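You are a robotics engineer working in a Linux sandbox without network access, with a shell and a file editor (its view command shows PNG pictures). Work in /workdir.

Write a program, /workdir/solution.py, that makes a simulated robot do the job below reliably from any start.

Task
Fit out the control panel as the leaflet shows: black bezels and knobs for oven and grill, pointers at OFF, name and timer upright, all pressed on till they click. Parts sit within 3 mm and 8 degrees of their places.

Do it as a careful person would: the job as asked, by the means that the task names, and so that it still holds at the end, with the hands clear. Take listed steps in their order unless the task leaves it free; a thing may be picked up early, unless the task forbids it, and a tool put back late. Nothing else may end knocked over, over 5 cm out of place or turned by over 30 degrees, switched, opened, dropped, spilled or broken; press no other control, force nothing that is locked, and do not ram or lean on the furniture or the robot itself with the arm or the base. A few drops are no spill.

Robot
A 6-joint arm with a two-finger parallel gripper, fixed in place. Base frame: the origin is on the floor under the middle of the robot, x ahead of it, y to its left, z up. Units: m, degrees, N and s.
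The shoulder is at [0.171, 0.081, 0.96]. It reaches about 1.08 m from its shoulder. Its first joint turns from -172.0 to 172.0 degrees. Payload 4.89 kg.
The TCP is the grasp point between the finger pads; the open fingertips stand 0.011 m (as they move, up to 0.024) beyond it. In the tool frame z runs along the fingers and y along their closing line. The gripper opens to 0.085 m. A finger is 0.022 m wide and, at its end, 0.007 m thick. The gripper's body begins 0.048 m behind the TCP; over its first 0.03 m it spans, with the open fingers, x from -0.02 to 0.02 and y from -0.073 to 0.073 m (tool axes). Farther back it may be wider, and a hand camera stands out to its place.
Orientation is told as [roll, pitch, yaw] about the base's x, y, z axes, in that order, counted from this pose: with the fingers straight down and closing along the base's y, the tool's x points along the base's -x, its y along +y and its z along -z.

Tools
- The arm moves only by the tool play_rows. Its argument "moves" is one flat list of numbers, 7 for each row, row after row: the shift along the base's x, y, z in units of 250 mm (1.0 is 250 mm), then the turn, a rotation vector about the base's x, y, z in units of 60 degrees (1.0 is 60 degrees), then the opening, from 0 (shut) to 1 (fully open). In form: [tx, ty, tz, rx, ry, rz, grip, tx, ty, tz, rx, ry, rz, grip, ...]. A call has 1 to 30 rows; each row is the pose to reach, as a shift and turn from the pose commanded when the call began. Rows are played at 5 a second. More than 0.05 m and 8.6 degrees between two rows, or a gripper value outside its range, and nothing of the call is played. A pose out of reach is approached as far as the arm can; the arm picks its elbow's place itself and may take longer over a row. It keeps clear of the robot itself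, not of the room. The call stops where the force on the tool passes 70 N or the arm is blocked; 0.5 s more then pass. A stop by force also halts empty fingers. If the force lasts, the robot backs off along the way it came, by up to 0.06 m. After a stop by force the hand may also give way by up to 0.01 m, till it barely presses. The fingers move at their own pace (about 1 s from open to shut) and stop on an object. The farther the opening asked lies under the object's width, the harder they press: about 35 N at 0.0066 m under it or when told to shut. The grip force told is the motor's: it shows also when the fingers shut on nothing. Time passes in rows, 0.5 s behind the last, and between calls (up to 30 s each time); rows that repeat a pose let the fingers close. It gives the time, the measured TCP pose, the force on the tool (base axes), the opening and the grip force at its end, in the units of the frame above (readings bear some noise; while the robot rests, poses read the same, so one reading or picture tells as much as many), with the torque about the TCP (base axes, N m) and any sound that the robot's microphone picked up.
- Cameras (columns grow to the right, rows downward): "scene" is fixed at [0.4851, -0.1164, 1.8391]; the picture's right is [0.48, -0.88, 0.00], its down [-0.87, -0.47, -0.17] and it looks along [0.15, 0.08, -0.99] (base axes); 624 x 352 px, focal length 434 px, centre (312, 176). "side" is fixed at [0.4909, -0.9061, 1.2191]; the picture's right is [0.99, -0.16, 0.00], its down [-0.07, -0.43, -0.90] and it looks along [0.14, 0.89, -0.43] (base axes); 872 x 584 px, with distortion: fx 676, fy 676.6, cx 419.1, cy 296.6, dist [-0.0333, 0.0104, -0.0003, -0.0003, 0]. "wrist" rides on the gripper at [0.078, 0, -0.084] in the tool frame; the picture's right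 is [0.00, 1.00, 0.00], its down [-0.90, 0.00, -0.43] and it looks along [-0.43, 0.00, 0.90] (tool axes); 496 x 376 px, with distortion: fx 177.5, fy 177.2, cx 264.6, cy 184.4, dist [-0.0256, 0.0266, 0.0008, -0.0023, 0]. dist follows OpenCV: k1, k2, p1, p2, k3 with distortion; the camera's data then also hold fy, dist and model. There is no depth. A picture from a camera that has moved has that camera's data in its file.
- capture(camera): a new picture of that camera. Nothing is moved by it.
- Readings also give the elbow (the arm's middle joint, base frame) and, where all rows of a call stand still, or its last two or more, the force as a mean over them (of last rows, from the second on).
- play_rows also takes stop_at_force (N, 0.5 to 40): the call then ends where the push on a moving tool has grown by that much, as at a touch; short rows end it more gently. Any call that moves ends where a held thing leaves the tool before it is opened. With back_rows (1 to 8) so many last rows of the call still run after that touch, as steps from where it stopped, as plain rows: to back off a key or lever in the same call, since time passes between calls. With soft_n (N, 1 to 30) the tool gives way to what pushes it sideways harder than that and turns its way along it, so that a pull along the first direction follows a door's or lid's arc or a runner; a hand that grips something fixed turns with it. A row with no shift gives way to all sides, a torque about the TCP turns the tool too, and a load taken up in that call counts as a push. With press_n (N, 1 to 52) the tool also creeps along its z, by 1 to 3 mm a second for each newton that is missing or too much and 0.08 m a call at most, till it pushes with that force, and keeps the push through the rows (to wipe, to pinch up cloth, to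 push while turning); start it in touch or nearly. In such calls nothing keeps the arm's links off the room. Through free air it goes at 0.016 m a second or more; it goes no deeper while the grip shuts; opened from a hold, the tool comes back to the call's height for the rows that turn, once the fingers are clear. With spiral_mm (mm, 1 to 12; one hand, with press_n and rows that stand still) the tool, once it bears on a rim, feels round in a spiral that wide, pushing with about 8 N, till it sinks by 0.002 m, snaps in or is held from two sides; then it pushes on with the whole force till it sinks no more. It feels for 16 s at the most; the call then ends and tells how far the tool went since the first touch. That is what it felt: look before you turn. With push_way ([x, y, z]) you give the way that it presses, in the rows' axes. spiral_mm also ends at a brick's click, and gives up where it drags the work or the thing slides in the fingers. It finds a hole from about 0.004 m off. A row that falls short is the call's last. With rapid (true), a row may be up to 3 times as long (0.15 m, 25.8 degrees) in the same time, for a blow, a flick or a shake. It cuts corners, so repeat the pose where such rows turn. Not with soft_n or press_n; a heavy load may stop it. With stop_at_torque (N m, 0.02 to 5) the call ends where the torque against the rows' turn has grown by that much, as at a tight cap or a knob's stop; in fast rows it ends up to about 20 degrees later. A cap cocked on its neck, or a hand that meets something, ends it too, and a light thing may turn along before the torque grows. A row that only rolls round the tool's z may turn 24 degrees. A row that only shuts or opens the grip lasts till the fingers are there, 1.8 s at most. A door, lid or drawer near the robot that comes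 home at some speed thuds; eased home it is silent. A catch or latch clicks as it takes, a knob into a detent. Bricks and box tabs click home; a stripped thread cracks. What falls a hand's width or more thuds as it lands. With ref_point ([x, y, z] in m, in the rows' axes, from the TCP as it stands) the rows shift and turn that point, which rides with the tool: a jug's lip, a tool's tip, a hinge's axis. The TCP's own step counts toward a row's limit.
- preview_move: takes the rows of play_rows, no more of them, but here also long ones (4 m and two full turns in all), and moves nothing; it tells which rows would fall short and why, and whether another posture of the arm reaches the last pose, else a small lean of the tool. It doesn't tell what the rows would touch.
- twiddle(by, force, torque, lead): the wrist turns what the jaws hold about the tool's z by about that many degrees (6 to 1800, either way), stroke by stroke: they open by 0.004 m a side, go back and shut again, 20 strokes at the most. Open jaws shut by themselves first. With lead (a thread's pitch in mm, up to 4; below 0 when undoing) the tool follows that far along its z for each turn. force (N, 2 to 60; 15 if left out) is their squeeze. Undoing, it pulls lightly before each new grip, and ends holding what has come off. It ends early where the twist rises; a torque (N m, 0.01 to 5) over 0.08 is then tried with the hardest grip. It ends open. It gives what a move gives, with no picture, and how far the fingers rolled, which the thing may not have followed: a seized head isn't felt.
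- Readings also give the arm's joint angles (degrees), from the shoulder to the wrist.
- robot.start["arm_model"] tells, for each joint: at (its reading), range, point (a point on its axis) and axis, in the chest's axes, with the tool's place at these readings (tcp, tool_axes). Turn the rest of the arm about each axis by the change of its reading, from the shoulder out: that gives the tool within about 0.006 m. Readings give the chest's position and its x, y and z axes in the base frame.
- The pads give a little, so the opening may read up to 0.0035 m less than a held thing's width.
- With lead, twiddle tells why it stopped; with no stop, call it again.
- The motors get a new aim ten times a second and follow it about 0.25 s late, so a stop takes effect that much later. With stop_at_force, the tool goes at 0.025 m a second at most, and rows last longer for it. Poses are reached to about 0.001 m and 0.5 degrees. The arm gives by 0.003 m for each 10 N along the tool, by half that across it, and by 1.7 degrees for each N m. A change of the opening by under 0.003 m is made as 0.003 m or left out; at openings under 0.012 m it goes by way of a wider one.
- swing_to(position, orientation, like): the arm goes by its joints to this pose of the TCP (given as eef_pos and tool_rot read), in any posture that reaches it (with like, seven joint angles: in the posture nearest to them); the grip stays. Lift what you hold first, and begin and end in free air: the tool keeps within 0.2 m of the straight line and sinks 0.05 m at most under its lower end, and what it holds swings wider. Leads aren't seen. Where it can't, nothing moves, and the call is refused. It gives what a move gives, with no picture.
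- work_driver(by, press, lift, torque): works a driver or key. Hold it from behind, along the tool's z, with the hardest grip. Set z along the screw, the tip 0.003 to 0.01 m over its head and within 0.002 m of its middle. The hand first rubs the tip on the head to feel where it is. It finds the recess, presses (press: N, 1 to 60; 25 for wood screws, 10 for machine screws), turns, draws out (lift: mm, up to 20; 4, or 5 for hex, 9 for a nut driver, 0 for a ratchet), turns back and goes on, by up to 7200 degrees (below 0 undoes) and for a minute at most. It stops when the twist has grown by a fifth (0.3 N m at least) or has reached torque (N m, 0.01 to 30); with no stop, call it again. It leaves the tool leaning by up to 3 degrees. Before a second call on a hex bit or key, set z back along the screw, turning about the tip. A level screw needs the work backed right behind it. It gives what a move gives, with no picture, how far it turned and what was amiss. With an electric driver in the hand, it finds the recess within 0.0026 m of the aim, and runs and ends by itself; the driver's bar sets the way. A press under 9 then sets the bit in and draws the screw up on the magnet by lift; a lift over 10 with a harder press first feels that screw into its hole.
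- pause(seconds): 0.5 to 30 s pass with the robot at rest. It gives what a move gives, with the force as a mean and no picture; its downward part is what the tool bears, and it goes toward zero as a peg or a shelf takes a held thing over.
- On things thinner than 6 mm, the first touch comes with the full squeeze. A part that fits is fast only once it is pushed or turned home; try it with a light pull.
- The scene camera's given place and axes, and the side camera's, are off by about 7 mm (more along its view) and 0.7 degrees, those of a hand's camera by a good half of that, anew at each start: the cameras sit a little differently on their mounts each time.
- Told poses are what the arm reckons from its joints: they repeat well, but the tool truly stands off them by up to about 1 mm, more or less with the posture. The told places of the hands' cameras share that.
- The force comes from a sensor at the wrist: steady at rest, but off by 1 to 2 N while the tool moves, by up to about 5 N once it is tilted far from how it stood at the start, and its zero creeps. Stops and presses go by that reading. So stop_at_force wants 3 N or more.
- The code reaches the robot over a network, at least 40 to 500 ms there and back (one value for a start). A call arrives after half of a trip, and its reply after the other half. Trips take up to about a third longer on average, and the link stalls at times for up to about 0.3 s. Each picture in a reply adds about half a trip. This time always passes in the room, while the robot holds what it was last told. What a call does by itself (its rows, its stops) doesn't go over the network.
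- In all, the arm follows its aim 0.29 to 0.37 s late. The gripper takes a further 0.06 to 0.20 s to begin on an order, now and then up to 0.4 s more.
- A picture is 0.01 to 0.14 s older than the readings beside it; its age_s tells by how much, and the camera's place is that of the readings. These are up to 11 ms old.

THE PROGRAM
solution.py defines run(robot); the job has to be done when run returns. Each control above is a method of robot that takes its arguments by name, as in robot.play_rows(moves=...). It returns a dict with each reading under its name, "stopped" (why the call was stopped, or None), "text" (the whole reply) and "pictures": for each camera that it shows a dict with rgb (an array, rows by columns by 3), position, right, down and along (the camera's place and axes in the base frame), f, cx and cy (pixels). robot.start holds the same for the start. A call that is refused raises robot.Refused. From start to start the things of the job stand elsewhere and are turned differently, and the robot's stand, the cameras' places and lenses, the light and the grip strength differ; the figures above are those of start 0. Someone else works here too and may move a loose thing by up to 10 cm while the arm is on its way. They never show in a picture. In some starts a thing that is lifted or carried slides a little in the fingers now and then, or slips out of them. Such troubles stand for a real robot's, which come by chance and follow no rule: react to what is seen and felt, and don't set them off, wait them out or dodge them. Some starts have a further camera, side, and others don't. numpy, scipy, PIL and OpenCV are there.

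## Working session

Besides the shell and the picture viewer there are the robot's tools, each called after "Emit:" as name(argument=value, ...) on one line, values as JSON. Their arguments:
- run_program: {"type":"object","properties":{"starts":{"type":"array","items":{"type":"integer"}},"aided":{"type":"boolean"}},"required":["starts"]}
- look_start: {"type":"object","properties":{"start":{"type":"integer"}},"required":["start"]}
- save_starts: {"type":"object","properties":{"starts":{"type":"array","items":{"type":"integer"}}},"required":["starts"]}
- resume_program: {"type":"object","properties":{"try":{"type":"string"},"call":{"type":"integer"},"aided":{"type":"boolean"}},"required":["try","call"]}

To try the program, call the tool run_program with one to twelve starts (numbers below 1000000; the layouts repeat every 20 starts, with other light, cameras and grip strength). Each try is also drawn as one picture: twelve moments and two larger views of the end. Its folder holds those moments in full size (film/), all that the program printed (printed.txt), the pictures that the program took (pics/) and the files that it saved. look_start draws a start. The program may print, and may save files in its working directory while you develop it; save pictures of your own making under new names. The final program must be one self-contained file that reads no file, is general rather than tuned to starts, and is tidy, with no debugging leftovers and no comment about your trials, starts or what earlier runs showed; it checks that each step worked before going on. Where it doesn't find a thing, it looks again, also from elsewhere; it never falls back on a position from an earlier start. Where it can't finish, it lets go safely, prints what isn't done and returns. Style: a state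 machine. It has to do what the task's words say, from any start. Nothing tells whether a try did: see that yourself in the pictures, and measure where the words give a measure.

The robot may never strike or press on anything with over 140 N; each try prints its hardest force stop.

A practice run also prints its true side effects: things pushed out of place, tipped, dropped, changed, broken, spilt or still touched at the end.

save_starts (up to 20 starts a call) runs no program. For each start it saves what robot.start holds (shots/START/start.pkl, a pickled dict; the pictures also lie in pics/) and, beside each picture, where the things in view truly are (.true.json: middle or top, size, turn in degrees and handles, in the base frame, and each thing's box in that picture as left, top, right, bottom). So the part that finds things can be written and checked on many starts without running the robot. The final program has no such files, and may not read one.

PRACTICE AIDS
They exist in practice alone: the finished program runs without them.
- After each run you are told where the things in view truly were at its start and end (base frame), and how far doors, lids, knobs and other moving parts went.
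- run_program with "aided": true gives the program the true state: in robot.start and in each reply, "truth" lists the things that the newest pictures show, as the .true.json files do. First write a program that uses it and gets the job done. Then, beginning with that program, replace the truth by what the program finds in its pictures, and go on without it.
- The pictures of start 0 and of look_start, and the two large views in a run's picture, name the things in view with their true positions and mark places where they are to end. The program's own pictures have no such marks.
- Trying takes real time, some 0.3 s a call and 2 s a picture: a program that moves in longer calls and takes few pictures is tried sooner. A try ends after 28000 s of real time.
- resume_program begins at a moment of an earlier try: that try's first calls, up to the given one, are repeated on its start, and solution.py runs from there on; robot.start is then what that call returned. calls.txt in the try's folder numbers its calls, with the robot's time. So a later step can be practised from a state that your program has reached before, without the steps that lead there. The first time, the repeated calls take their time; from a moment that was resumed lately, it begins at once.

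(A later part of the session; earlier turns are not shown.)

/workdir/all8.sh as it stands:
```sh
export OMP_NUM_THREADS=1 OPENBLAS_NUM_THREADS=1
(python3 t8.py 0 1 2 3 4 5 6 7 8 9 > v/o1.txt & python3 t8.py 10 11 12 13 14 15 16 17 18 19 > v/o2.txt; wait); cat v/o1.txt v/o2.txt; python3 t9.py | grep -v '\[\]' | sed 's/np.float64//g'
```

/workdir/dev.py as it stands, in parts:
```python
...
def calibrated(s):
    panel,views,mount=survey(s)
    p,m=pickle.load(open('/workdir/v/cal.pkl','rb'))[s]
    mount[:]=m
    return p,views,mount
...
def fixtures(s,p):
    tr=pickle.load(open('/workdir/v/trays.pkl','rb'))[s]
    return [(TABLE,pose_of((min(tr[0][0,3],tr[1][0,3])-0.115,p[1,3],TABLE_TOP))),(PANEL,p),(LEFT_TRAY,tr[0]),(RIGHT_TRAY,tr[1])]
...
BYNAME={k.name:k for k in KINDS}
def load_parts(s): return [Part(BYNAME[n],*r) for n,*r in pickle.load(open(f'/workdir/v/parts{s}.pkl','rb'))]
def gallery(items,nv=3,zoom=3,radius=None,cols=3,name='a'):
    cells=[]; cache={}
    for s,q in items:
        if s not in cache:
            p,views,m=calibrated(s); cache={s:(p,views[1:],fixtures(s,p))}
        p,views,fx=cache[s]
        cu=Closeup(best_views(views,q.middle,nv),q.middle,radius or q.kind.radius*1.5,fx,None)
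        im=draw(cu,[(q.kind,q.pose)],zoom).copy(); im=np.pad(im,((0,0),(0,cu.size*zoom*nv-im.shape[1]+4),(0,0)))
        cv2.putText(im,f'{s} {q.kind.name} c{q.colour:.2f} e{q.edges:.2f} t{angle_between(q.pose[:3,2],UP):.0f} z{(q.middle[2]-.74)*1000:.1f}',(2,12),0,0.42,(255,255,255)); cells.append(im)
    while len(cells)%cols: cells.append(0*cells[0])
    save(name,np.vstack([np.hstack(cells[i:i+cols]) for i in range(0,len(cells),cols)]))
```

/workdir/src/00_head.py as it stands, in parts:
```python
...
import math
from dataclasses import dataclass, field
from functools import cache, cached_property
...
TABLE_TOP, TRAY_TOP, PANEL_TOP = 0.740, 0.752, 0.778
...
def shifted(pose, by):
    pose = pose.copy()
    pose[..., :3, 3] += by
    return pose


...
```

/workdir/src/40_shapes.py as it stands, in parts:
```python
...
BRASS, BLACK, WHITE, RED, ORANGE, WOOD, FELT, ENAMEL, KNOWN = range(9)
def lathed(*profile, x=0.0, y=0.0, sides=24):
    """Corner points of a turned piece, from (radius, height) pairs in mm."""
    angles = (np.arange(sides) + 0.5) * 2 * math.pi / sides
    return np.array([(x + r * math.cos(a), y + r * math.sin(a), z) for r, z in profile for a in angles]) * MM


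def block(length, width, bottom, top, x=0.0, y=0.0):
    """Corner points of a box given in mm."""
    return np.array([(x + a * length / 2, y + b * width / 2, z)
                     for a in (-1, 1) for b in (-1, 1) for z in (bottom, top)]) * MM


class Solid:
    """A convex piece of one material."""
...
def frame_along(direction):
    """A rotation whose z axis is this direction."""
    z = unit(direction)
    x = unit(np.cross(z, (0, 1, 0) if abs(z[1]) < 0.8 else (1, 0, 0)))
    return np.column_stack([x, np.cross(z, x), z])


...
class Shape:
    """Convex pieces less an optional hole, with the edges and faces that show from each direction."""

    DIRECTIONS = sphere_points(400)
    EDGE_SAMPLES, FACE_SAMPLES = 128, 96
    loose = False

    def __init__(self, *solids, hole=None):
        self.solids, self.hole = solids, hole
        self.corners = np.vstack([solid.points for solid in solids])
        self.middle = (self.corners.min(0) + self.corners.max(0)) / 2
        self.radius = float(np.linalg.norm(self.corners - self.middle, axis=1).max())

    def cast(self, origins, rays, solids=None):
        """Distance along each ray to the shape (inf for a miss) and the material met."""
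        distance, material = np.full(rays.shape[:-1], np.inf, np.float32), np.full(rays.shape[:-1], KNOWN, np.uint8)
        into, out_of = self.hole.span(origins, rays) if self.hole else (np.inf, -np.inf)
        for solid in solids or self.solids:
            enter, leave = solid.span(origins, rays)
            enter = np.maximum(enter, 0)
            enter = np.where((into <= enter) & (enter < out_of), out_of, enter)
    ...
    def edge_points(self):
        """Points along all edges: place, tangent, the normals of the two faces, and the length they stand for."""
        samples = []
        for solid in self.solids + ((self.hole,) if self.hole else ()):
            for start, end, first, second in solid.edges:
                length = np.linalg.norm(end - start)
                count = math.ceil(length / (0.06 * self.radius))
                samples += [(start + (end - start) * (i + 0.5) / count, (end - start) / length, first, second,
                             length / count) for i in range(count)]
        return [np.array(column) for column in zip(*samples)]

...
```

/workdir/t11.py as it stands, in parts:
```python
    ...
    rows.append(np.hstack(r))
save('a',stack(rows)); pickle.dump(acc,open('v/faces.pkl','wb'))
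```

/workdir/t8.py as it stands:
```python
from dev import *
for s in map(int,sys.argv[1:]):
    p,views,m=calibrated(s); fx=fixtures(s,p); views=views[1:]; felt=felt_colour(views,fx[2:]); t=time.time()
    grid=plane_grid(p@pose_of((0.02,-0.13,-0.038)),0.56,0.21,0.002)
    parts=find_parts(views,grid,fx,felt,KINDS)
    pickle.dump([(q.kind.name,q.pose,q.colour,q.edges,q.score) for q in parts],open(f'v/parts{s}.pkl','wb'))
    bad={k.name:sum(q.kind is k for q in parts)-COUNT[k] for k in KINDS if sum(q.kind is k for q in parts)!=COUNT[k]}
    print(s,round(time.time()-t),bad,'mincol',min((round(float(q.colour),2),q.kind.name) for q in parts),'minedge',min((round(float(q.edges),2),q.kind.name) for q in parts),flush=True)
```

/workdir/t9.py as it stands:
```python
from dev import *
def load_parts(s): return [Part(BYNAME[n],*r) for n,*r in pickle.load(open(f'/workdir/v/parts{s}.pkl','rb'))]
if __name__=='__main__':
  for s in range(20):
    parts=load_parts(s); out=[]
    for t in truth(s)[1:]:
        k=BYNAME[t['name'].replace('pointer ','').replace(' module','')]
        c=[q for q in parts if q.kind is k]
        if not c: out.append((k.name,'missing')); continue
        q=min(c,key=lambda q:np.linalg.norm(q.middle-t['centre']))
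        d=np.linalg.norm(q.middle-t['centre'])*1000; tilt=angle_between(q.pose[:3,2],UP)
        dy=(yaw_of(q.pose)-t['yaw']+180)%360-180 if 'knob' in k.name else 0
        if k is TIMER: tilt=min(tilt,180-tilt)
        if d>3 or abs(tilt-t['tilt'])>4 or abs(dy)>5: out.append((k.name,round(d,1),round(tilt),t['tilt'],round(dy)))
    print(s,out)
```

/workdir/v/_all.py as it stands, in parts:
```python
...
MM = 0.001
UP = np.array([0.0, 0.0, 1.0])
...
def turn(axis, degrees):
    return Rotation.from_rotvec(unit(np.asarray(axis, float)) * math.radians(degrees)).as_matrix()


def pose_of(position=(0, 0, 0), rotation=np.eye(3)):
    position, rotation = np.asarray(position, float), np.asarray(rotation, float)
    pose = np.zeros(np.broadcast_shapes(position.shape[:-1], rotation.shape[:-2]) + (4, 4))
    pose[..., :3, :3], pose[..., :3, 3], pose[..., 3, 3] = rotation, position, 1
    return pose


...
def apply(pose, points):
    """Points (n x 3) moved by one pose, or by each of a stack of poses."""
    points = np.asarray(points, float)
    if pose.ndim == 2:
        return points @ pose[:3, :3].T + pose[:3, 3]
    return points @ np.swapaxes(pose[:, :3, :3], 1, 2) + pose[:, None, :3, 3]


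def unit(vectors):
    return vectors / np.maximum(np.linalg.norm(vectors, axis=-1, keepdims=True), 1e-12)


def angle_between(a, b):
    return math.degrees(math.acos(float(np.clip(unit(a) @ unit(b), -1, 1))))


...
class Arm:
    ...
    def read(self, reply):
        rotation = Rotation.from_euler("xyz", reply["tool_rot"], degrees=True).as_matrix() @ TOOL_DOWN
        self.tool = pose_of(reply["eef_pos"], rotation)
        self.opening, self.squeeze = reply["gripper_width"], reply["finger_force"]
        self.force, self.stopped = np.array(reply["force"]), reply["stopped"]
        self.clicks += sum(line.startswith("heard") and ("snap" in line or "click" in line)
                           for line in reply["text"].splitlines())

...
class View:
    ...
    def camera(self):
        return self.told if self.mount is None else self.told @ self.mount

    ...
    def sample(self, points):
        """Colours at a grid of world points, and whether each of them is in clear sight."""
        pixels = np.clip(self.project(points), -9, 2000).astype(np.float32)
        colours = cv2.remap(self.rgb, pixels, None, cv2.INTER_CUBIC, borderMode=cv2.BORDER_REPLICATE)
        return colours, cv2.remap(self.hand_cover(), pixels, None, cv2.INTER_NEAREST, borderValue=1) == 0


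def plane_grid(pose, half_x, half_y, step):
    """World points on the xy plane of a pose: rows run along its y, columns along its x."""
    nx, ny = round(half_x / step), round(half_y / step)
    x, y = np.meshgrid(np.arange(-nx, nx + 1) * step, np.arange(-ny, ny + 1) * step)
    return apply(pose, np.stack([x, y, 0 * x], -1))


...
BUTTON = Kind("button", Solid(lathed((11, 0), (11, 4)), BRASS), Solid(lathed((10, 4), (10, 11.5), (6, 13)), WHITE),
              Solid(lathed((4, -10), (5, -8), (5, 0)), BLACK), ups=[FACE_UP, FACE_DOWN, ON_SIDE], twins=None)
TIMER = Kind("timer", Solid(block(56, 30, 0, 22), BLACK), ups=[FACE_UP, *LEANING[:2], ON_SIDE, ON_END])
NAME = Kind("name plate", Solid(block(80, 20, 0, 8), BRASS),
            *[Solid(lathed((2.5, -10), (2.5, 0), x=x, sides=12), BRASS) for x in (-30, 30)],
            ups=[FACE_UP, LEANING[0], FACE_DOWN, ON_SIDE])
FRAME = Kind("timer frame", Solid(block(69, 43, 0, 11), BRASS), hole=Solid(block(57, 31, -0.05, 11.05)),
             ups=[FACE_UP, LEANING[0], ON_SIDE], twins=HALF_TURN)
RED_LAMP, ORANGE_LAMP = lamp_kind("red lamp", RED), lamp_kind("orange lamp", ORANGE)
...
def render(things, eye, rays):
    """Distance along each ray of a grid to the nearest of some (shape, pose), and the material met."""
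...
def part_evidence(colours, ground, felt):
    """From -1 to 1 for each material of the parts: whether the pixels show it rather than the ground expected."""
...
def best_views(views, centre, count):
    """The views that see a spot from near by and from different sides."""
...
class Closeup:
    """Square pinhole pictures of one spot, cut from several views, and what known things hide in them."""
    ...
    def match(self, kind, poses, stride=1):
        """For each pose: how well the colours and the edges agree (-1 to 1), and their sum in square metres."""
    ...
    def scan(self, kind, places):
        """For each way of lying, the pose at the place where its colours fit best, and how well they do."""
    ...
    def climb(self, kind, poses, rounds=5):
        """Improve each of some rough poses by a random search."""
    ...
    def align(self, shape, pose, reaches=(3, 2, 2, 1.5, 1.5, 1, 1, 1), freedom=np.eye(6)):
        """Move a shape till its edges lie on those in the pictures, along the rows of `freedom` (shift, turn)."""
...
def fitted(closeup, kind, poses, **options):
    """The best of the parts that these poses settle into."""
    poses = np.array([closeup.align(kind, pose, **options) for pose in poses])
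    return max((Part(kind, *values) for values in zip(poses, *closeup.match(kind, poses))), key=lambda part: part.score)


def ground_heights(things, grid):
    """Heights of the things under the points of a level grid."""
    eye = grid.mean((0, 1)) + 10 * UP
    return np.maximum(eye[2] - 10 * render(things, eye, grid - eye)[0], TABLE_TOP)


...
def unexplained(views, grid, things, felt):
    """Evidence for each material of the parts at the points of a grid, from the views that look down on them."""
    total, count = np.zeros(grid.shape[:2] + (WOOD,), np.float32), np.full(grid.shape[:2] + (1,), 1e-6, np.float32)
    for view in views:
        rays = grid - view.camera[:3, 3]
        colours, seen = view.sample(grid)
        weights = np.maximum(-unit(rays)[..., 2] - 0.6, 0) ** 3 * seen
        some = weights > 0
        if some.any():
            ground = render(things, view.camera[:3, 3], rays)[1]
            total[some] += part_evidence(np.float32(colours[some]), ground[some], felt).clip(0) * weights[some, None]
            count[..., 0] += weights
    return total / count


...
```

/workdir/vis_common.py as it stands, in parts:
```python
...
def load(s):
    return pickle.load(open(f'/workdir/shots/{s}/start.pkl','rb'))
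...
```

View /workdir/start0/pics/000_side.png

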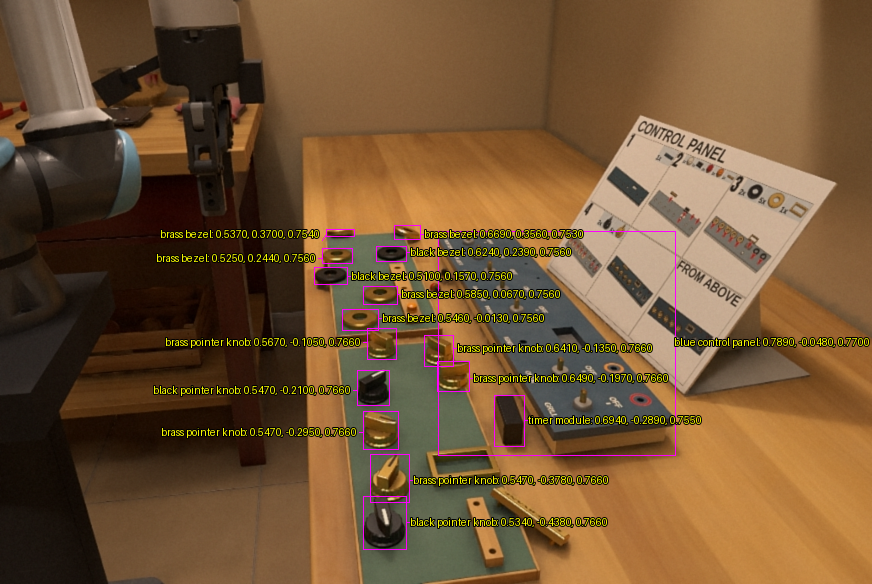

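```bash
cd /workdir; cat > t12.py <<'E'
from dev import *
print(cv2.__version__)
for k in (BUTTON,RED_LAMP,ORANGE_LAMP,NAME,TIMER,FRAME):
    print(k.name)
    out=[]
    for s in range(20):
        p,_,_=calibrated(s); fx=fixtures(s,p)
        for q in load_parts(s):
            if q.kind is k:
                g=ground_heights(fx,plane_grid(pose_of(q.middle),MM,MM,MM)).max()
                low=apply(q.pose,k.corners)[:,2].min()
                out.append(f"{s}:t{angle_between(q.pose[:3,2],UP):.0f} g{(g-.74)*1000:.0f} low{(low-g)*1000:.1f}")
    print(' | '.join(out))
acc=pickle.load(open('v/faces.pkl','rb'))
def lettering(lines,font,th,step=0.2,half=(45,25)):
    im=np.zeros((251,451),np.float32)
    for text,l,r,b,t in lines:
        c=np.zeros((120,900),np.uint8); cv2.putText(c,text,(10,90),font,2.5,255,th)
        x,y,w,h=cv2.boundingRect(c)
        W,H=round((r-l)/step),round((t-b)/step); x0,y0=round((l+45)/step),round((b+25)/step)
        im[y0:y0+H,x0:x0+W]=cv2.resize(c[y:y+h,x:x+w][::-1],(W,H),interpolation=cv2.INTER_AREA)
    return cv2.GaussianBlur(im,(0,0),0.7/step)
for key,lines,sign,win in ((('name plate',7),[('ELDERVANE',-32.5,32,-3.2,4.2)],-1,(35,6.5)),(('timer',22),[('12:00',-19,19,-3,8.5),('TIMER',-9.5,9.5,-10.5,-5.5)],1,(23,11))):
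    f=np.float32(acc[key][0]/acc[key][1])[...,:2].sum(-1)*sign
    a,b=round(win[0]/.2),round(win[1]/.2)
    for font in (0,2,3,4):
        for th in (4,8):
            t=lettering(lines,font,th)[125-b:126+b,225-a:226+a]
            F=f[125-b-5:126+b+5,225-a-5:226+a+5]
            print(key,font,th,[round(float(cv2.matchTemplate(np.ascontiguousarray(x),t,cv2.TM_CCOEFF_NORMED).max()),2) for x in (F,F[::-1,::-1])])
E
python3 t12.py
```

```text
4.12.0
button
0:t177 g0 low1.5 | 1:t178 g0 low0.7 | 2:t0 g24 low-10.7 | 3:t2 g12 low-1.1 | 4:t3 g12 low-1.3 | 5:t4 g24 low-10.9 | 6:t87 g0 low0.6 | 7:t1 g12 low-1.2 | 8:t2 g12 low-1.1 | 9:t178 g0 low1.1 | 10:t6 g12 low0.4 | 11:t6 g12 low0.4 | 12:t6 g24 low-9.8 | 13:t7 g12 low-0.9 | 14:t178 g0 low1.2 | 15:t6 g12 low-0.5 | 16:t2 g12 low-1.4 | 17:t16 g12 low1.3 | 18:t4 g24 low-10.8 | 19:t2 g24 low-11.2
red lamp
0:t96 g0 low0.3 | 1:t96 g12 low0.2 | 2:t6 g24 low-11.3 | 3:t90 g12 low0.4 | 4:t89 g12 low-0.0 | 5:t96 g12 low0.2 | 6:t97 g0 low0.6 | 7:t91 g12 low0.6 | 8:t93 g12 low0.2 | 9:t27 g24 low-10.1 | 11:t100 g0 low0.4 | 12:t7 g24 low-11.2 | 15:t2 g24 low-11.3 | 17:t90 g12 low0.3 | 18:t99 g12 low-0.0 | 19:t92 g12 low-0.3
orange lamp
0:t5 g24 low-10.9 | 1:t14 g24 low-11.2 | 3:t22 g24 low-10.2 | 4:t6 g24 low-11.0 | 5:t6 g24 low-10.7 | 7:t5 g24 low-11.0 | 8:t7 g24 low-10.7 | 9:t86 g0 low-0.2 | 10:t9 g24 low-10.4 | 11:t96 g12 low0.2 | 12:t87 g12 low-0.2 | 14:t3 g24 low-11.2 | 15:t2 g24 low-11.3 | 16:t92 g12 low0.1 | 17:t93 g0 low-0.3 | 18:t87 g0 low-0.6 | 19:t43 g24 low-9.1
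name plate
0:t31 g0 low-5.4 | 1:t25 g12 low-16.8 | 2:t9 g12 low-5.6 | 3:t22 g12 low-15.8 | 4:t8 g24 low-12.7 | 5:t7 g24 low-12.7 | 6:t5 g24 low-11.8 | 7:t34 g0 low-5.0 | 8:t50 g0 low-1.0 | 9:t6 g24 low-12.9 | 10:t18 g12 low-16.6 | 11:t5 g24 low-12.7 | 12:t3 g0 low-11.1 | 13:t7 g24 low-12.3 | 14:t176 g24 low-3.8 | 15:t11 g12 low-14.0 | 16:t21 g12 low-16.0 | 17:t5 g24 low-12.1 | 18:t50 g24 low-22.5 | 19:t2 g12 low-3.2
timer
0:t89 g0 low-1.4 | 1:t3 g12 low-1.5 | 2:t34 g0 low-5.3 | 3:t5 g12 low-2.6 | 4:t9 g12 low-4.4 | 5:t2 g12 low0.2 | 6:t4 g12 low-2.3 | 7:t3 g12 low-3.1 | 8:t1 g12 low-2.0 | 9:t4 g12 low-1.8 | 10:t4 g12 low-2.7 | 11:t3 g12 low-3.3 | 12:t3 g12 low-2.6 | 13:t4 g12 low-2.8 | 14:t6 g12 low-2.9 | 15:t4 g12 low-3.4 | 16:t2 g12 low-1.0 | 17:t4 g12 low-2.8 | 18:t97 g0 low-1.5 | 19:t3 g12 low-1.8
timer frame
0:t0 g12 low-0.4 | 1:t1 g12 low-0.5 | 2:t0 g12 low-0.7 | 3:t1 g12 low-0.7 | 4:t0 g12 low-0.7 | 5:t1 g12 low-0.2 | 6:t26 g0 low0.2 | 7:t0 g12 low-0.9 | 8:t0 g12 low-0.2 | 9:t1 g12 low-0.5 | 10:t1 g12 low-0.5 | 11:t0 g12 low-0.5 | 12:t1 g12 low-0.1 | 13:t0 g12 low-0.7 | 14:t0 g12 low-0.2 | 15:t0 g12 low-0.4 | 16:t1 g12 low-0.6 | 17:t1 g12 low-0.7 | 18:t0 g12 low-0.8 | 19:t0 g12 low-0.4
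('name plate', 7) 0 4 [0.84, 0.48]
('name plate', 7) 0 8 [0.89, 0.55]
('name plate', 7) 2 4 [0.83, 0.46]
('name plate', 7) 2 8 [0.88, 0.54]
('name plate', 7) 3 4 [0.88, 0.58]
('name plate', 7) 3 8 [0.89, 0.66]
('name plate', 7) 4 4 [0.89, 0.6]
('name plate', 7) 4 8 [0.89, 0.68]
('timer', 22) 0 4 [0.76, 0.17]
('timer', 22) 0 8 [0.87, 0.18]
('timer', 22) 2 4 [0.81, 0.18]
('timer', 22) 2 8 [0.9, 0.2]
('timer', 22) 3 4 [0.8, 0.17]
('timer', 22) 3 8 [0.9, 0.2]
('timer', 22) 4 4 [0.84, 0.17]
('timer', 22) 4 8 [0.92, 0.21]
```

```bash
cd /workdir; cat > src/42_parts.py <<'E'


# ---------------------------------------------------------------- the parts
# A part's frame is that of the panel once it is fitted: z out of the panel, y toward OFF and the top of its print.

X, Y, Z = range(3)
FACE_UP, FACE_DOWN = (0, 0, 1), (0, 0, -1)
ON_SIDES, ON_ENDS = [(0, 1, 0), (0, -1, 0)], [(1, 0, 0), (-1, 0, 0)]
LEANING = [(0, 0.6, 1), (0.6, 0, 1), (0, -0.6, 1), (-0.6, 0, 1)]
HALF_TURNS = [np.eye(3), turn(UP, 180), turn((1, 0, 0), 180), turn((0, 1, 0), 180)]


@dataclass
class Pinch:
    """A way to hold a part: the axis along which the jaws close, the width between them, and two corners
    of the patch, midway between the jaws, on which they may bear (all in mm)."""

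    axis: int
    width: float
    low: tuple
    high: tuple
    handicap: float = 0.0


@dataclass(eq=False)
class Kind(Shape):
    """One kind of part.  Ways of lying are given as the direction in its frame that points up."""

    name: str
    solids: list
    pinches: list
    rests: list                     # the ways in which it lies still on level ground
    other_ups: list                 # further ways of lying that are looked for
    twins: list = None              # turns that leave its shape as it was; None for any turn about its z
    hole: Solid = None
    lettering: tuple = ()           # lines on its face: text, left, right, bottom, top (mm), 1 if light, -1 if dark
    press_openings: tuple = (0, 0)  # of the fingers that press it home, with the jaws along x and along y
    clicks: bool = True
    loose = True

    def resting(self, rotation):
        """Poses with this rotation and the middle over the origin, on the plane z = 0 or with the stem sunk in it."""
        x, y, _ = -rotation @ self.middle
        standing = -(self.corners @ rotation[2]).min()
        sunk = rotation[2, 2] > 0.999 and standing > MM
        return [pose_of((x, y, z), rotation) for z in ([standing, 0] if sunk else [standing])]

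    @cached_property
    def lying(self):
        """Rough poses for all ways of lying."""
        ups = []
        for up in unit(np.array(self.rests + self.other_ups, float)):
            if all((twin @ up) @ other < 0.98 for other in ups for twin in self.twins or HALF_TURNS[:2]):
                ups.append(up)
        return np.array([pose for up in ups for yaw in range(0, 1 if not self.twins and abs(up[2]) == 1 else 360, 24)
                         for pose in self.resting(turn(UP, yaw) @ frame_along(up).T)])


def lamp_kind(name, colour):
    return Kind(name, [Solid(lathed((8, 0), (8, 4)), BRASS),
                       Solid(lathed((7, 4), (7, 10), (5.2, 11.5), (2, 12.5)), colour),
                       Solid(lathed((2.8, -10), (4, -8), (4, 0)), BLACK)],
                [Pinch(Y, 15.5, (0, 0, 0), (0, 0, 10)), Pinch(Y, 8, (0, 0, -8), (0, 0, -1), 0.5),
                 Pinch(Z, 22.5, (-2, -2, 1.2), (2, 2, 1.2), 1.5)],
                rests=[ON_SIDES[0], (0, 1, -0.17)], other_ups=[FACE_UP])


def bezel_kind(name, colour):
    return Kind(name, [Solid(lathed((27, 0), (27, 7), (25, 9), sides=36), colour)],
                [Pinch(Y, 54, (0, 0, 0), (0, 0, 7))], rests=[FACE_UP], other_ups=[(0, 0.4, 1), ON_SIDES[0]],
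                hole=Solid(lathed((11, -0.05), (11, 9.05))), press_openings=(30, 30), clicks=False)


def knob_kind(name, colour, stripe):
    bar = [(side * (x - inset), y - math.copysign(inset, y), z) for z, inset in ((14, 0), (28, 0.7))
           for x, y in ((6.5, -17), (6.5, 9), (2.6, 21.2)) for side in (-1, 1)]
    return Kind(name, [Solid(lathed((19.5, 0), (19.5, 3.5)), colour),
                       Solid(lathed((18, 3.5), (18, 12), (16.5, 14)), colour), Solid(np.array(bar) * MM, colour),
                       Solid(block(3, 19, 27.9, 28.1, y=9.5), stripe)],
                [Pinch(X, 13, (0, -15, 15), (0, 9, 28)), Pinch(X, 38, (0, 0, 0), (0, 0, 12), 1.5)],
                rests=[FACE_UP], other_ups=[*LEANING, FACE_DOWN, (1, 0, -1), (-1, 0, -1)], twins=HALF_TURNS[:1])


BUTTON = Kind("button", [Solid(lathed((11, 0), (11, 4)), BRASS),
                         Solid(lathed((10, 4), (10, 10.5), (7, 13), (3, 14)), WHITE),
                         Solid(lathed((4, -10), (5, -8), (5, 0)), BLACK)],
              [Pinch(Y, 21.5, (0, 0, 0), (0, 0, 10.5)), Pinch(Y, 10, (0, 0, -8), (0, 0, -1), 0.5),
               Pinch(Z, 24, (-2, -2, 2), (2, 2, 2), 1.5)],
              rests=[ON_SIDES[0], FACE_UP, FACE_DOWN], other_ups=[])
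TIMER = Kind("timer", [Solid(block(56, 30, 0, 22), BLACK)],
             [Pinch(Y, 30, (-28, 0, 0), (28, 0, 22)), Pinch(X, 56, (0, -15, 0), (0, 15, 22), 0.2),
              Pinch(Z, 22, (-28, -15, 11), (28, 15, 11), 0.2)],
             rests=[FACE_UP, FACE_DOWN, *ON_SIDES, *ON_ENDS], other_ups=LEANING, twins=HALF_TURNS,
             lettering=(("12:00", -19, 19, -3, 8.5, 1), ("TIMER", -9.5, 9.5, -10.5, -5.5, 1)))
NAME = Kind("name plate", [Solid(block(80, 20, 0, 8), BRASS),
                           *[Solid(lathed((2.5, -10), (2.5, 0), x=x, sides=12), BRASS) for x in (-30, 30)]],
            [Pinch(Y, 20, (-40, 0, 0), (40, 0, 8)), Pinch(X, 80, (0, -10, 0), (0, 10, 8)),
             Pinch(Z, 8, (-25, -10, 4), (25, 10, 4), 0.5)],
            rests=[FACE_UP, FACE_DOWN, *ON_SIDES], other_ups=LEANING, twins=HALF_TURNS[:2],
            lettering=(("ELDERVANE", -32.5, 32, -3.2, 4.2, -1),))
FRAME = Kind("timer frame", [Solid(block(69, 43, 0, 11), BRASS)],
             [Pinch(Y, 43, (-34, 0, 0), (34, 0, 11)), Pinch(X, 69, (0, -21, 0), (0, 21, 11), 0.1)],
             rests=[FACE_UP], other_ups=[LEANING[0], ON_SIDES[0]], twins=HALF_TURNS,
             hole=Solid(block(57, 31, -0.05, 11.05)), press_openings=(57, 31))
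RED_LAMP, ORANGE_LAMP = lamp_kind("red lamp", RED), lamp_kind("orange lamp", ORANGE)
BLACK_BEZEL, BRASS_BEZEL = bezel_kind("black bezel", BLACK), bezel_kind("brass bezel", BRASS)
BLACK_KNOB, BRASS_KNOB = knob_kind("black knob", BLACK, WHITE), knob_kind("brass knob", BRASS, BLACK)
KINDS = [BUTTON, TIMER, RED_LAMP, ORANGE_LAMP, NAME, BLACK_BEZEL, BRASS_BEZEL, FRAME, BLACK_KNOB, BRASS_KNOB]
E
python3 - <<'E'
import re
p='/workdir/src/40_shapes.py'; s=open(p).read()
s=s.replace('''    loose = False

    def __init__(self, *solids, hole=None):
        self.solids, self.hole = solids, hole
        self.corners = np.vstack([solid.points for solid in solids])
        self.middle = (self.corners.min(0) + self.corners.max(0)) / 2
        self.radius = float(np.linalg.norm(self.corners - self.middle, axis=1).max())
''','''    hole, loose = None, False

    def __init__(self, *solids):
        self.solids = list(solids)

    @cached_property
    def corners(self):
        return np.vstack([solid.points for solid in self.solids])

    @cached_property
    def middle(self):
        return (self.corners.min(0) + self.corners.max(0)) / 2

    @cached_property
    def radius(self):
        return float(np.linalg.norm(self.corners - self.middle, axis=1).max())
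''')
s=s.replace("self.solids + ((self.hole,) if self.hole else ())","self.solids + ([self.hole] if self.hole else [])")
open(p,'w').write(s)
E
cat > t13.py <<'E'
from dev import *
items=[(s,q) for s in (3,4,5,9,0,18) for q in load_parts(s) if q.kind is TIMER]
gallery(items,nv=4,zoom=3,radius=0.042,cols=1)
E
python3 t13.py
```

```text
(no output)
```

View /workdir/v/a.png

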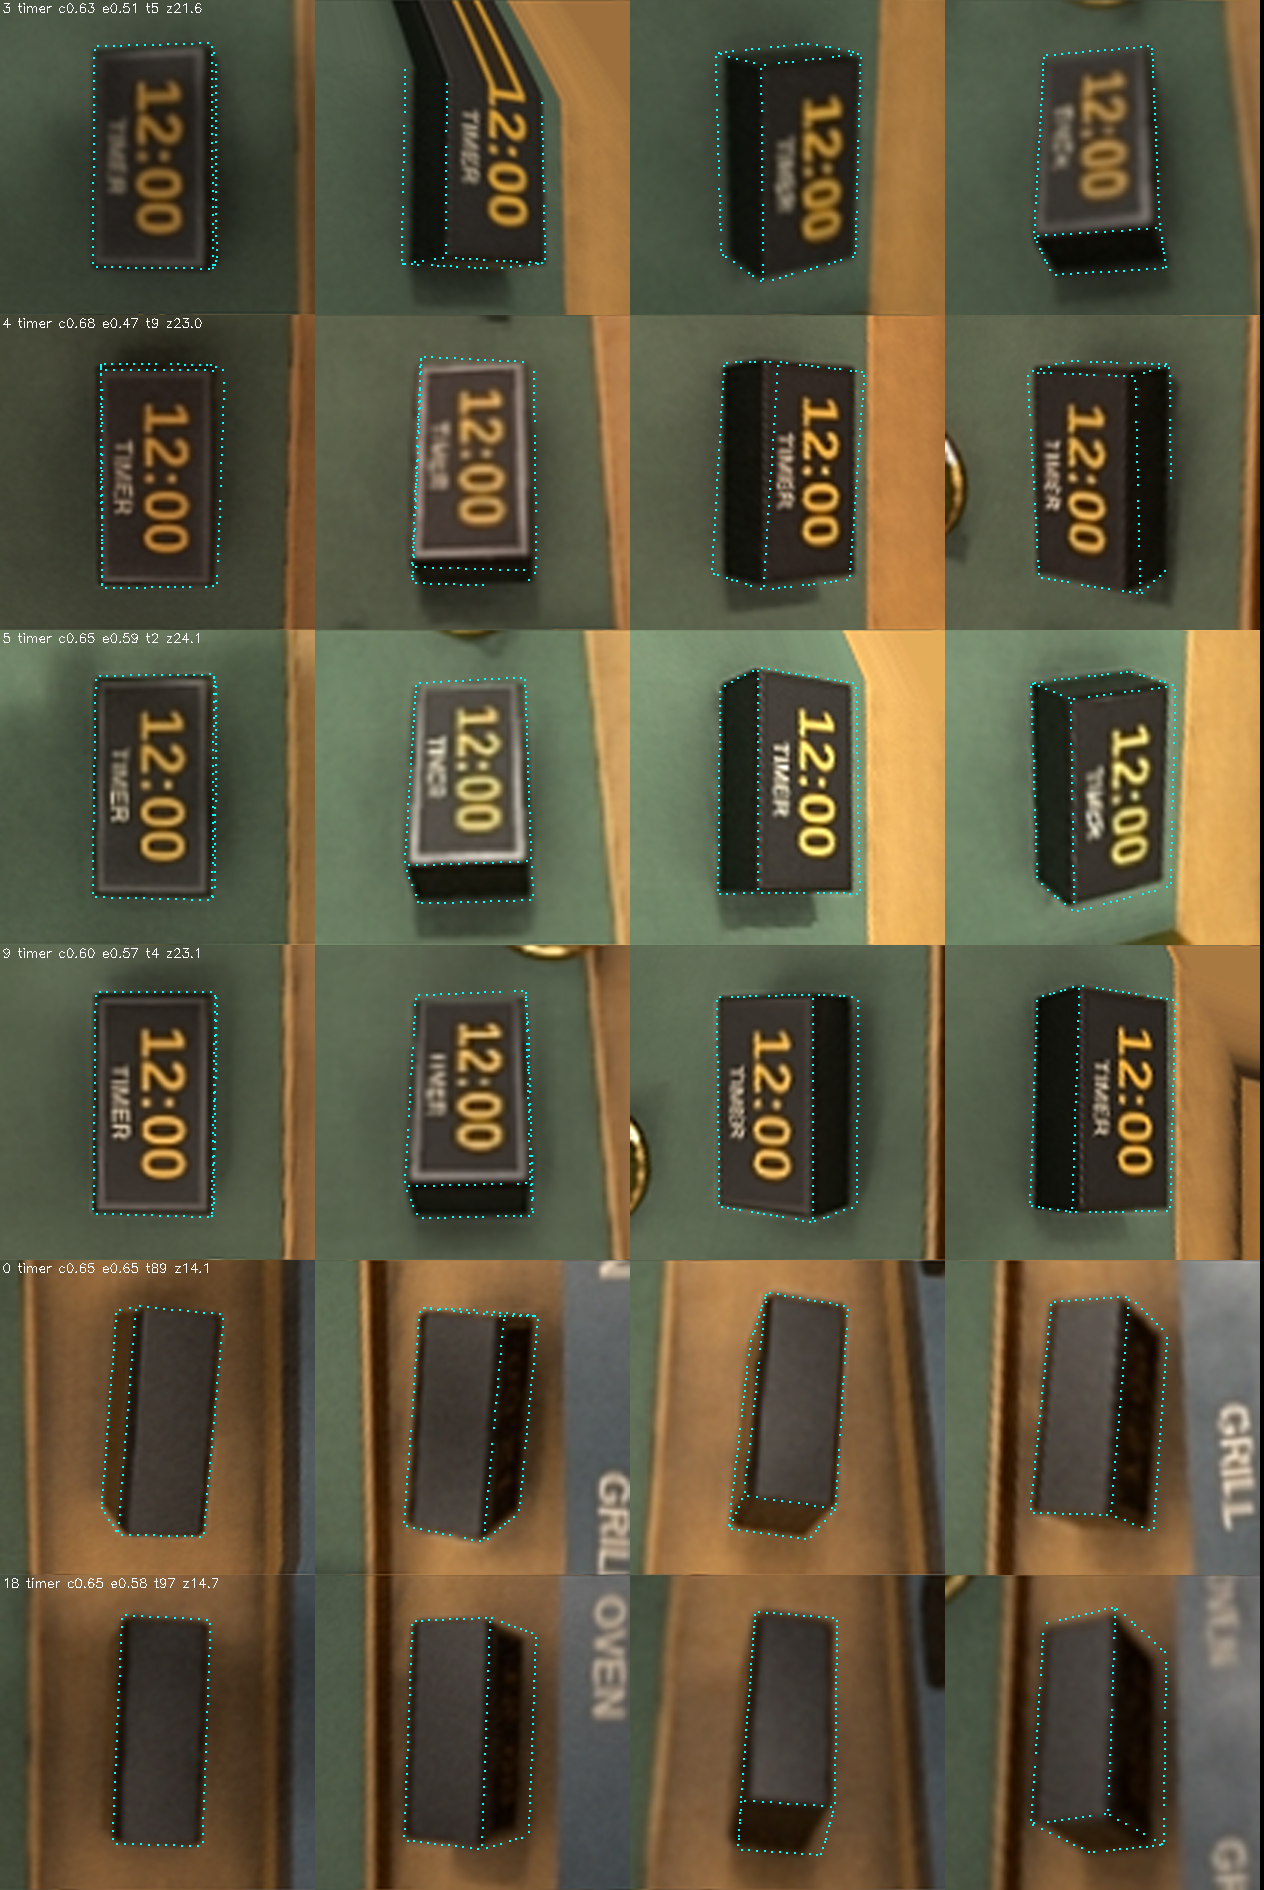

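```bash
cd /workdir; python3 - <<'E'
p='/workdir/src/40_shapes.py'; s=open(p).read()
s=s.replace('''def block(length, width, bottom, top, x=0.0, y=0.0):
    """Corner points of a box given in mm."""
    return np.array([(x + a * length / 2, y + b * width / 2, z)
                     for a in (-1, 1) for b in (-1, 1) for z in (bottom, top)]) * MM
''','''def block(length, width, bottom, top, x=0.0, y=0.0, bevel=0.0):
    """Corner points of a box given in mm."""
    levels = sorted({(bottom, bevel), (bottom + bevel, 0), (top - bevel, 0), (top, bevel)})
    return np.array([(x + a * (length / 2 - inset), y + b * (width / 2 - inset), z)
                     for a in (-1, 1) for b in (-1, 1) for z, inset in levels]) * MM
''')
open(p,'w').write(s)
p='/workdir/src/42_parts.py'; s=open(p).read()
s=s.replace("block(56, 30, 0, 22), BLACK","block(56, 30, 0, 22, bevel=1.3), BLACK").replace("block(80, 20, 0, 8), BRASS","block(80, 20, 0, 8, bevel=0.7), BRASS")
open(p,'w').write(s)
E
cat > src/55_search.py <<'E'


# ---------------------------------------------------------------- finding the parts

@dataclass(eq=False)
class Part:
    """A part as it was found: how well its colours and edges agree with the pictures, and what else is known."""

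    kind: Kind
    pose: np.ndarray
    colour: float = 0.0
    edges: float = 0.0
    score: float = 0.0
    level: bool = False     # it lies in one of its rests
    legible: bool = True    # its lettering, if it has any, was read
    first_view: int = 0     # it has been in this place since that picture
    failures: int = 0

    @property
    def middle(self):
        return apply(self.pose, self.kind.middle)

    @property
    def convincing(self):
        return self.colour > 0.15 and self.edges > 0.25 and self.colour + self.edges > 0.55


def shapes_of(parts):
    return [(part.kind, part.pose) for part in parts]


def fitted(closeup, kind, poses, **options):
    """The best of the parts that these poses settle into."""
    poses = np.array([closeup.align(kind, pose, **options) for pose in poses])
    return max((Part(kind, *values) for values in zip(poses, *closeup.match(kind, poses))), key=lambda part: part.score)


def ground_heights(things, grid):
    """Heights of the things under the points of a level grid."""
    eye = grid.mean((0, 1)) + 100 * UP
    return np.maximum(eye[2] - 100 * render(things, eye, grid - eye)[0], TABLE_TOP)


def ground_under(things, point):
    return float(ground_heights(things, plane_grid(pose_of(point), MM, MM, MM)).max())


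def differ(kind, a, b):
    """About how far the points of a part lie apart between two poses, leaving aside turns that don't show."""
    apart = np.linalg.norm(apply(a, kind.middle) - apply(b, kind.middle))
    if not kind.twins:
        return apart + np.linalg.norm(a[:3, 2] - b[:3, 2]) * kind.radius
    return apart + min(np.linalg.norm(a[:3, :3] @ twin - b[:3, :3]) for twin in kind.twins) * kind.radius / math.sqrt(2)


def spun_level(pose):
    """A round part's pose turned about its own axis so that its x is level and its y points upward."""
    x = np.cross(UP, pose[:3, 2])
    x = unit(x) if np.linalg.norm(x) > 1e-6 else pose[:3, 0]
    return pose_of(pose[:3, 3], np.column_stack([x, np.cross(pose[:3, 2], x), pose[:3, 2]]))


def settled(closeup, part, fixtures):
    """The part in one of its rests on the ground under it, if the pictures bear that out."""
    kind, ground = part.kind, ground_under(fixtures, part.middle)
    rotation = (part.pose if kind.twins else spun_level(part.pose))[:3, :3]
    poses = []
    for up in unit(np.array({*kind.rests, FACE_UP, FACE_DOWN}.__iter__().__class__ and list({*kind.rests, FACE_UP, FACE_DOWN}), float)):
        tilt = angle_between(rotation @ up, UP)
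        if tilt < 45:
            poses += kind.resting(turn(np.cross(rotation @ up, UP), tilt) @ rotation)
    poses = [shifted(pose, (*part.middle[:2], ground)) for pose in poses]
    poses = [pose for pose in poses if abs(apply(pose, kind.middle)[2] - part.middle[2]) < 4 * MM]
    level = fitted(closeup, kind, poses, freedom=np.eye(6)[[0, 1, 5]]) if poses else None
    if level and level.score > LEVEL_SHARE * part.score:
        return replace(level, level=True)
    return part

LEVEL_SHARE = 0.9

@cache
def face_pattern(kind, step):
    """The lettering of a part as a picture whose rows run along its y."""
    half = (kind.corners.max(0)[:2] - 3.5 * MM) / step
    pattern = np.zeros(2 * np.round(half[::-1]).astype(int) + 1, np.float32)
    for text, left, right, bottom, top, shade in kind.lettering:
        drawn = cv2.putText(np.zeros((120, 900), np.uint8), text, (10, 90), cv2.FONT_HERSHEY_SIMPLEX, 2.5, 255, 8)
        x, y, width, height = cv2.boundingRect(drawn)
        (x0, y0), (x1, y1) = np.round(np.array([(left, bottom), (right, top)]) * MM / step + half + 0.5).astype(int)
        letters = cv2.resize(drawn[y:y + height, x:x + width][::-1], (x1 - x0, y1 - y0), interpolation=cv2.INTER_AREA)
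        pattern[y0:y1, x0:x1] = shade * np.float32(letters)
    return cv2.GaussianBlur(pattern, (0, 0), 0.7 * MM / step)


def lettering_match(views, kind, pose, step=0.4 * MM):
    """How well the face of a part in this pose shows its lettering, or None where no view sees that face."""
    pattern = face_pattern(kind, step)
    face = pose @ pose_of((0, 0, kind.corners[:, 2].max()))
    grid = plane_grid(face, *(np.array(pattern.shape[::-1]) // 2 + 4) * step, step)
    matches, weights = [], []
    for view in views:
        ray = view.camera[:3, 3] - face[:3, 3]
        colours, seen = view.sample(grid)
        if seen.mean() > 0.95 and unit(ray) @ face[:3, 2] > 0.25:
            matches.append(cv2.matchTemplate(np.float32(colours[..., :2]).sum(-1), pattern, cv2.TM_CCOEFF_NORMED).max())
            weights.append(unit(ray) @ face[:3, 2] / (ray @ ray))
    return np.average(matches, weights=weights) if matches else None


def read_lettering(views, part):
    """The part turned the way its lettering shows; a face that can't be seen counts for more than a blank one."""
    kind = part.kind
    poses = [part.pose @ pose_of(kind.middle - twin @ kind.middle, twin) for twin in kind.twins]
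    matches = [lettering_match(views, kind, pose) for pose in poses]
    second, best = np.argsort([0.27 if match is None else match for match in matches])[-2:]
    legible = (matches[best] or 0) > max(0.4, (matches[second] or 0) + 0.08)
    return replace(part, pose=poses[best], legible=legible)


def identify(views, spot, kinds, fixtures, others, felt, guess=None):
    """The part that best accounts for what shows at a spot, or None."""
    closeup = Closeup(views, spot, 0.085, fixtures + shapes_of(others), felt)
    rough = []
    for kind in kinds:
        step, reach = max(3 * MM, kind.radius / 6), kind.radius * 0.8 + 6 * MM
        grid = plane_grid(pose_of(spot), reach, reach, step)
        grid[..., 2] = cv2.blur(ground_heights(fixtures, grid), (3, 3))
        poses, scores = closeup.scan(kind, grid[np.linalg.norm((grid - spot)[..., :2], axis=-1) < reach + MM])
        seeds = []
        for pose in poses[np.argsort(-closeup.match(kind, poses)[2])]:
            if len(seeds) < 8 and all(differ(kind, pose, seed) > 0.6 * kind.radius for seed in seeds):
                seeds.append(pose)
        rough.append((scores.max(), kind, seeds))
    enough = 0.45 * max(score for score, _, _ in rough)
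    parts = [fitted(closeup, kind, closeup.climb(kind, seeds)) for score, kind, seeds in rough if score > max(enough, 0)]
    if guess:
        parts.append(fitted(closeup, guess.kind, [guess.pose]))
    part = max((part for part in parts if part.convincing), key=lambda part: part.score, default=None)
    part = part and settled(closeup, part, fixtures)
    return read_lettering(views, part) if part and part.kind.lettering else part


def unexplained(views, grid, things, felt):
    """Evidence for each material of the parts at the points of a grid, from the views that look down on them."""
    total, count = np.zeros(grid.shape[:2] + (WOOD,), np.float32), np.full(grid.shape[:2] + (1,), 1e-6, np.float32)
    for view in views:
        rays = grid - view.camera[:3, 3]
        colours, seen = view.sample(grid)
        weights = np.maximum(-unit(rays)[..., 2] - 0.6, 0) ** 3 * seen
        some = weights > 0
        if some.any():
            ground = render(things, view.camera[:3, 3], rays)[1]
            total[some] += part_evidence(np.float32(colours[some]), ground[some], felt).clip(0) * weights[some, None]
            count[..., 0] += weights
    return total / count


def find_parts(views, grid, kinds, fixtures, others, felt):
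    """The parts of these kinds that show over a grid on the table, beside the fixtures and the other parts."""
    step = np.linalg.norm(grid[0, 1] - grid[0, 0])
    known = fixtures + shapes_of(others)
    evidence = np.max([unexplained(views, grid + rise * UP, known, felt) for rise in (0.012, 0.028, 0.045)], 0)
    evidence = cv2.GaussianBlur(evidence, (0, 0), 2.5 * MM / step) - cv2.GaussianBlur(evidence, (0, 0), 20 * MM / step)
    evidence[..., [RED, ORANGE]] *= 1.5
    parts, misses = [], 0
    while evidence.max() > 0.15 and misses < 25:
        cell = np.unravel_index(evidence.argmax(), evidence.shape)[:2]
        spot, here = grid[cell].copy(), evidence[cell].copy()
        evidence[np.linalg.norm((grid - spot)[..., :2], axis=-1) < 10 * MM] = 0
        spot[2] = ground_under(fixtures, spot) + 0.01
        candidates = [kind for kind in kinds if max(here[solid.material] for solid in kind.solids) > 0.4 * here.max()]
        near = best_views(views, spot, 6)
        if len(near) < 3 or not candidates:
            continue
        part = identify(near, spot, candidates, fixtures, others + parts, felt)
        if part is None:
            misses += 1
            continue
        parts.append(part)
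        covered = np.uint8(ground_heights(shapes_of([part]), grid) > TABLE_TOP)
        evidence[cv2.dilate(covered, np.ones((2 * round(6 * MM / step) + 1,) * 2, np.uint8)) > 0] = 0
    return parts
E
sed -i 's/unit(np.array({\*kind.rests, FACE_UP, FACE_DOWN}.__iter__().__class__ and list({\*kind.rests, FACE_UP, FACE_DOWN}), float))/unit(np.array(sorted({*kind.rests, FACE_UP, FACE_DOWN}), float))/' src/55_search.py
sed -i 's/from dataclasses import dataclass, field/from dataclasses import dataclass, replace/' src/00_head.py
sed -i 's/(0.012, 0.028, 0.045)/(0.012, 0.028)/' src/55_search.py
python3 - <<'E'
p='/workdir/dev.py'; s=open(p).read()
s=s.replace("def load_parts(s): return [Part(BYNAME[n],*r) for n,*r in","def load_parts(s): return [Part(BYNAME[n],*r) for n,*r in")
s=s.replace("z{(q.middle[2]-.74)*1000:.1f}'","z{(q.middle[2]-.74)*1000:.1f} {\"L\"*q.level}{\"?\"*(not q.legible)}'")
open(p,'w').write(s)
p='/workdir/t8.py'; s=open(p).read()
s=s.replace("find_parts(views,grid,fx,felt,KINDS)","find_parts(views,grid,KINDS,fx,[],felt)").replace("q.edges,q.score)","q.edges,q.score,q.level,q.legible)")
open(p,'w').write(s)
E
python3 --version; time bash all8.sh
```

```text
Python 3.13.15
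0 24 {} mincol (0.22, 'red lamp') minedge (0.37, 'red lamp')
1 20 {} mincol (0.27, 'button') minedge (0.35, 'red lamp')
2 20 {'orange lamp': -1} mincol (0.49, 'brass bezel') minedge (0.48, 'black knob')
3 19 {} mincol (0.47, 'red lamp') minedge (0.37, 'red lamp')
4 20 {} mincol (0.49, 'name plate') minedge (0.36, 'red lamp')
5 21 {} mincol (0.41, 'orange lamp') minedge (0.35, 'red lamp')
6 19 {} mincol (0.22, 'red lamp') minedge (0.35, 'red lamp')
7 20 {} mincol (0.46, 'red lamp') minedge (0.37, 'red lamp')
8 20 {} mincol (0.44, 'red lamp') minedge (0.4, 'red lamp')
9 19 {} mincol (0.35, 'button') minedge (0.37, 'orange lamp')
10 23 {'red lamp': -1} mincol (0.46, 'orange lamp') minedge (0.49, 'brass knob')
11 19 {} mincol (0.32, 'red lamp') minedge (0.26, 'orange lamp')
12 19 {} mincol (0.48, 'red lamp') minedge (0.27, 'orange lamp')
13 19 {} mincol (0.49, 'orange lamp') minedge (0.46, 'button')
14 21 {} mincol (0.38, 'button') minedge (0.52, 'orange lamp')
15 20 {'brass knob': 1} mincol (0.35, 'brass bezel') minedge (0.28, 'brass knob')
16 17 {} mincol (0.56, 'red lamp') minedge (0.34, 'orange lamp')
17 20 {} mincol (0.48, 'orange lamp') minedge (0.28, 'orange lamp')
18 21 {} mincol (0.43, 'orange lamp') minedge (0.39, 'black knob')
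19 21 {} mincol (0.48, 'red lamp') minedge (0.39, 'red lamp')
17 [('brass knob', (1.8), 27, 31, 14)]
18 [('black knob', (3.3), 32, 34, 19)]
real	3m23.555s
user	6m36.309s
sys	0m5.880s
```

```bash
cd /workdir; cat > t13.py <<'E'
from dev import *
ks=[BYNAME[n] for n in sys.argv[1].split(',')]
items=[(s,q) for s in (map(int,sys.argv[5].split(',')) if len(sys.argv)>5 else range(20)) for q in load_parts(s) if q.kind in ks]
gallery(items,nv=3,zoom=int(sys.argv[4]),radius=float(sys.argv[2]),cols=int(sys.argv[3]))
E
python3 t13.py "red lamp,orange lamp" 0.018 4 3; cp v/a.png v/b.png; python3 t13.py "name plate" 0.048 2 2
```

```text
(no output)
```

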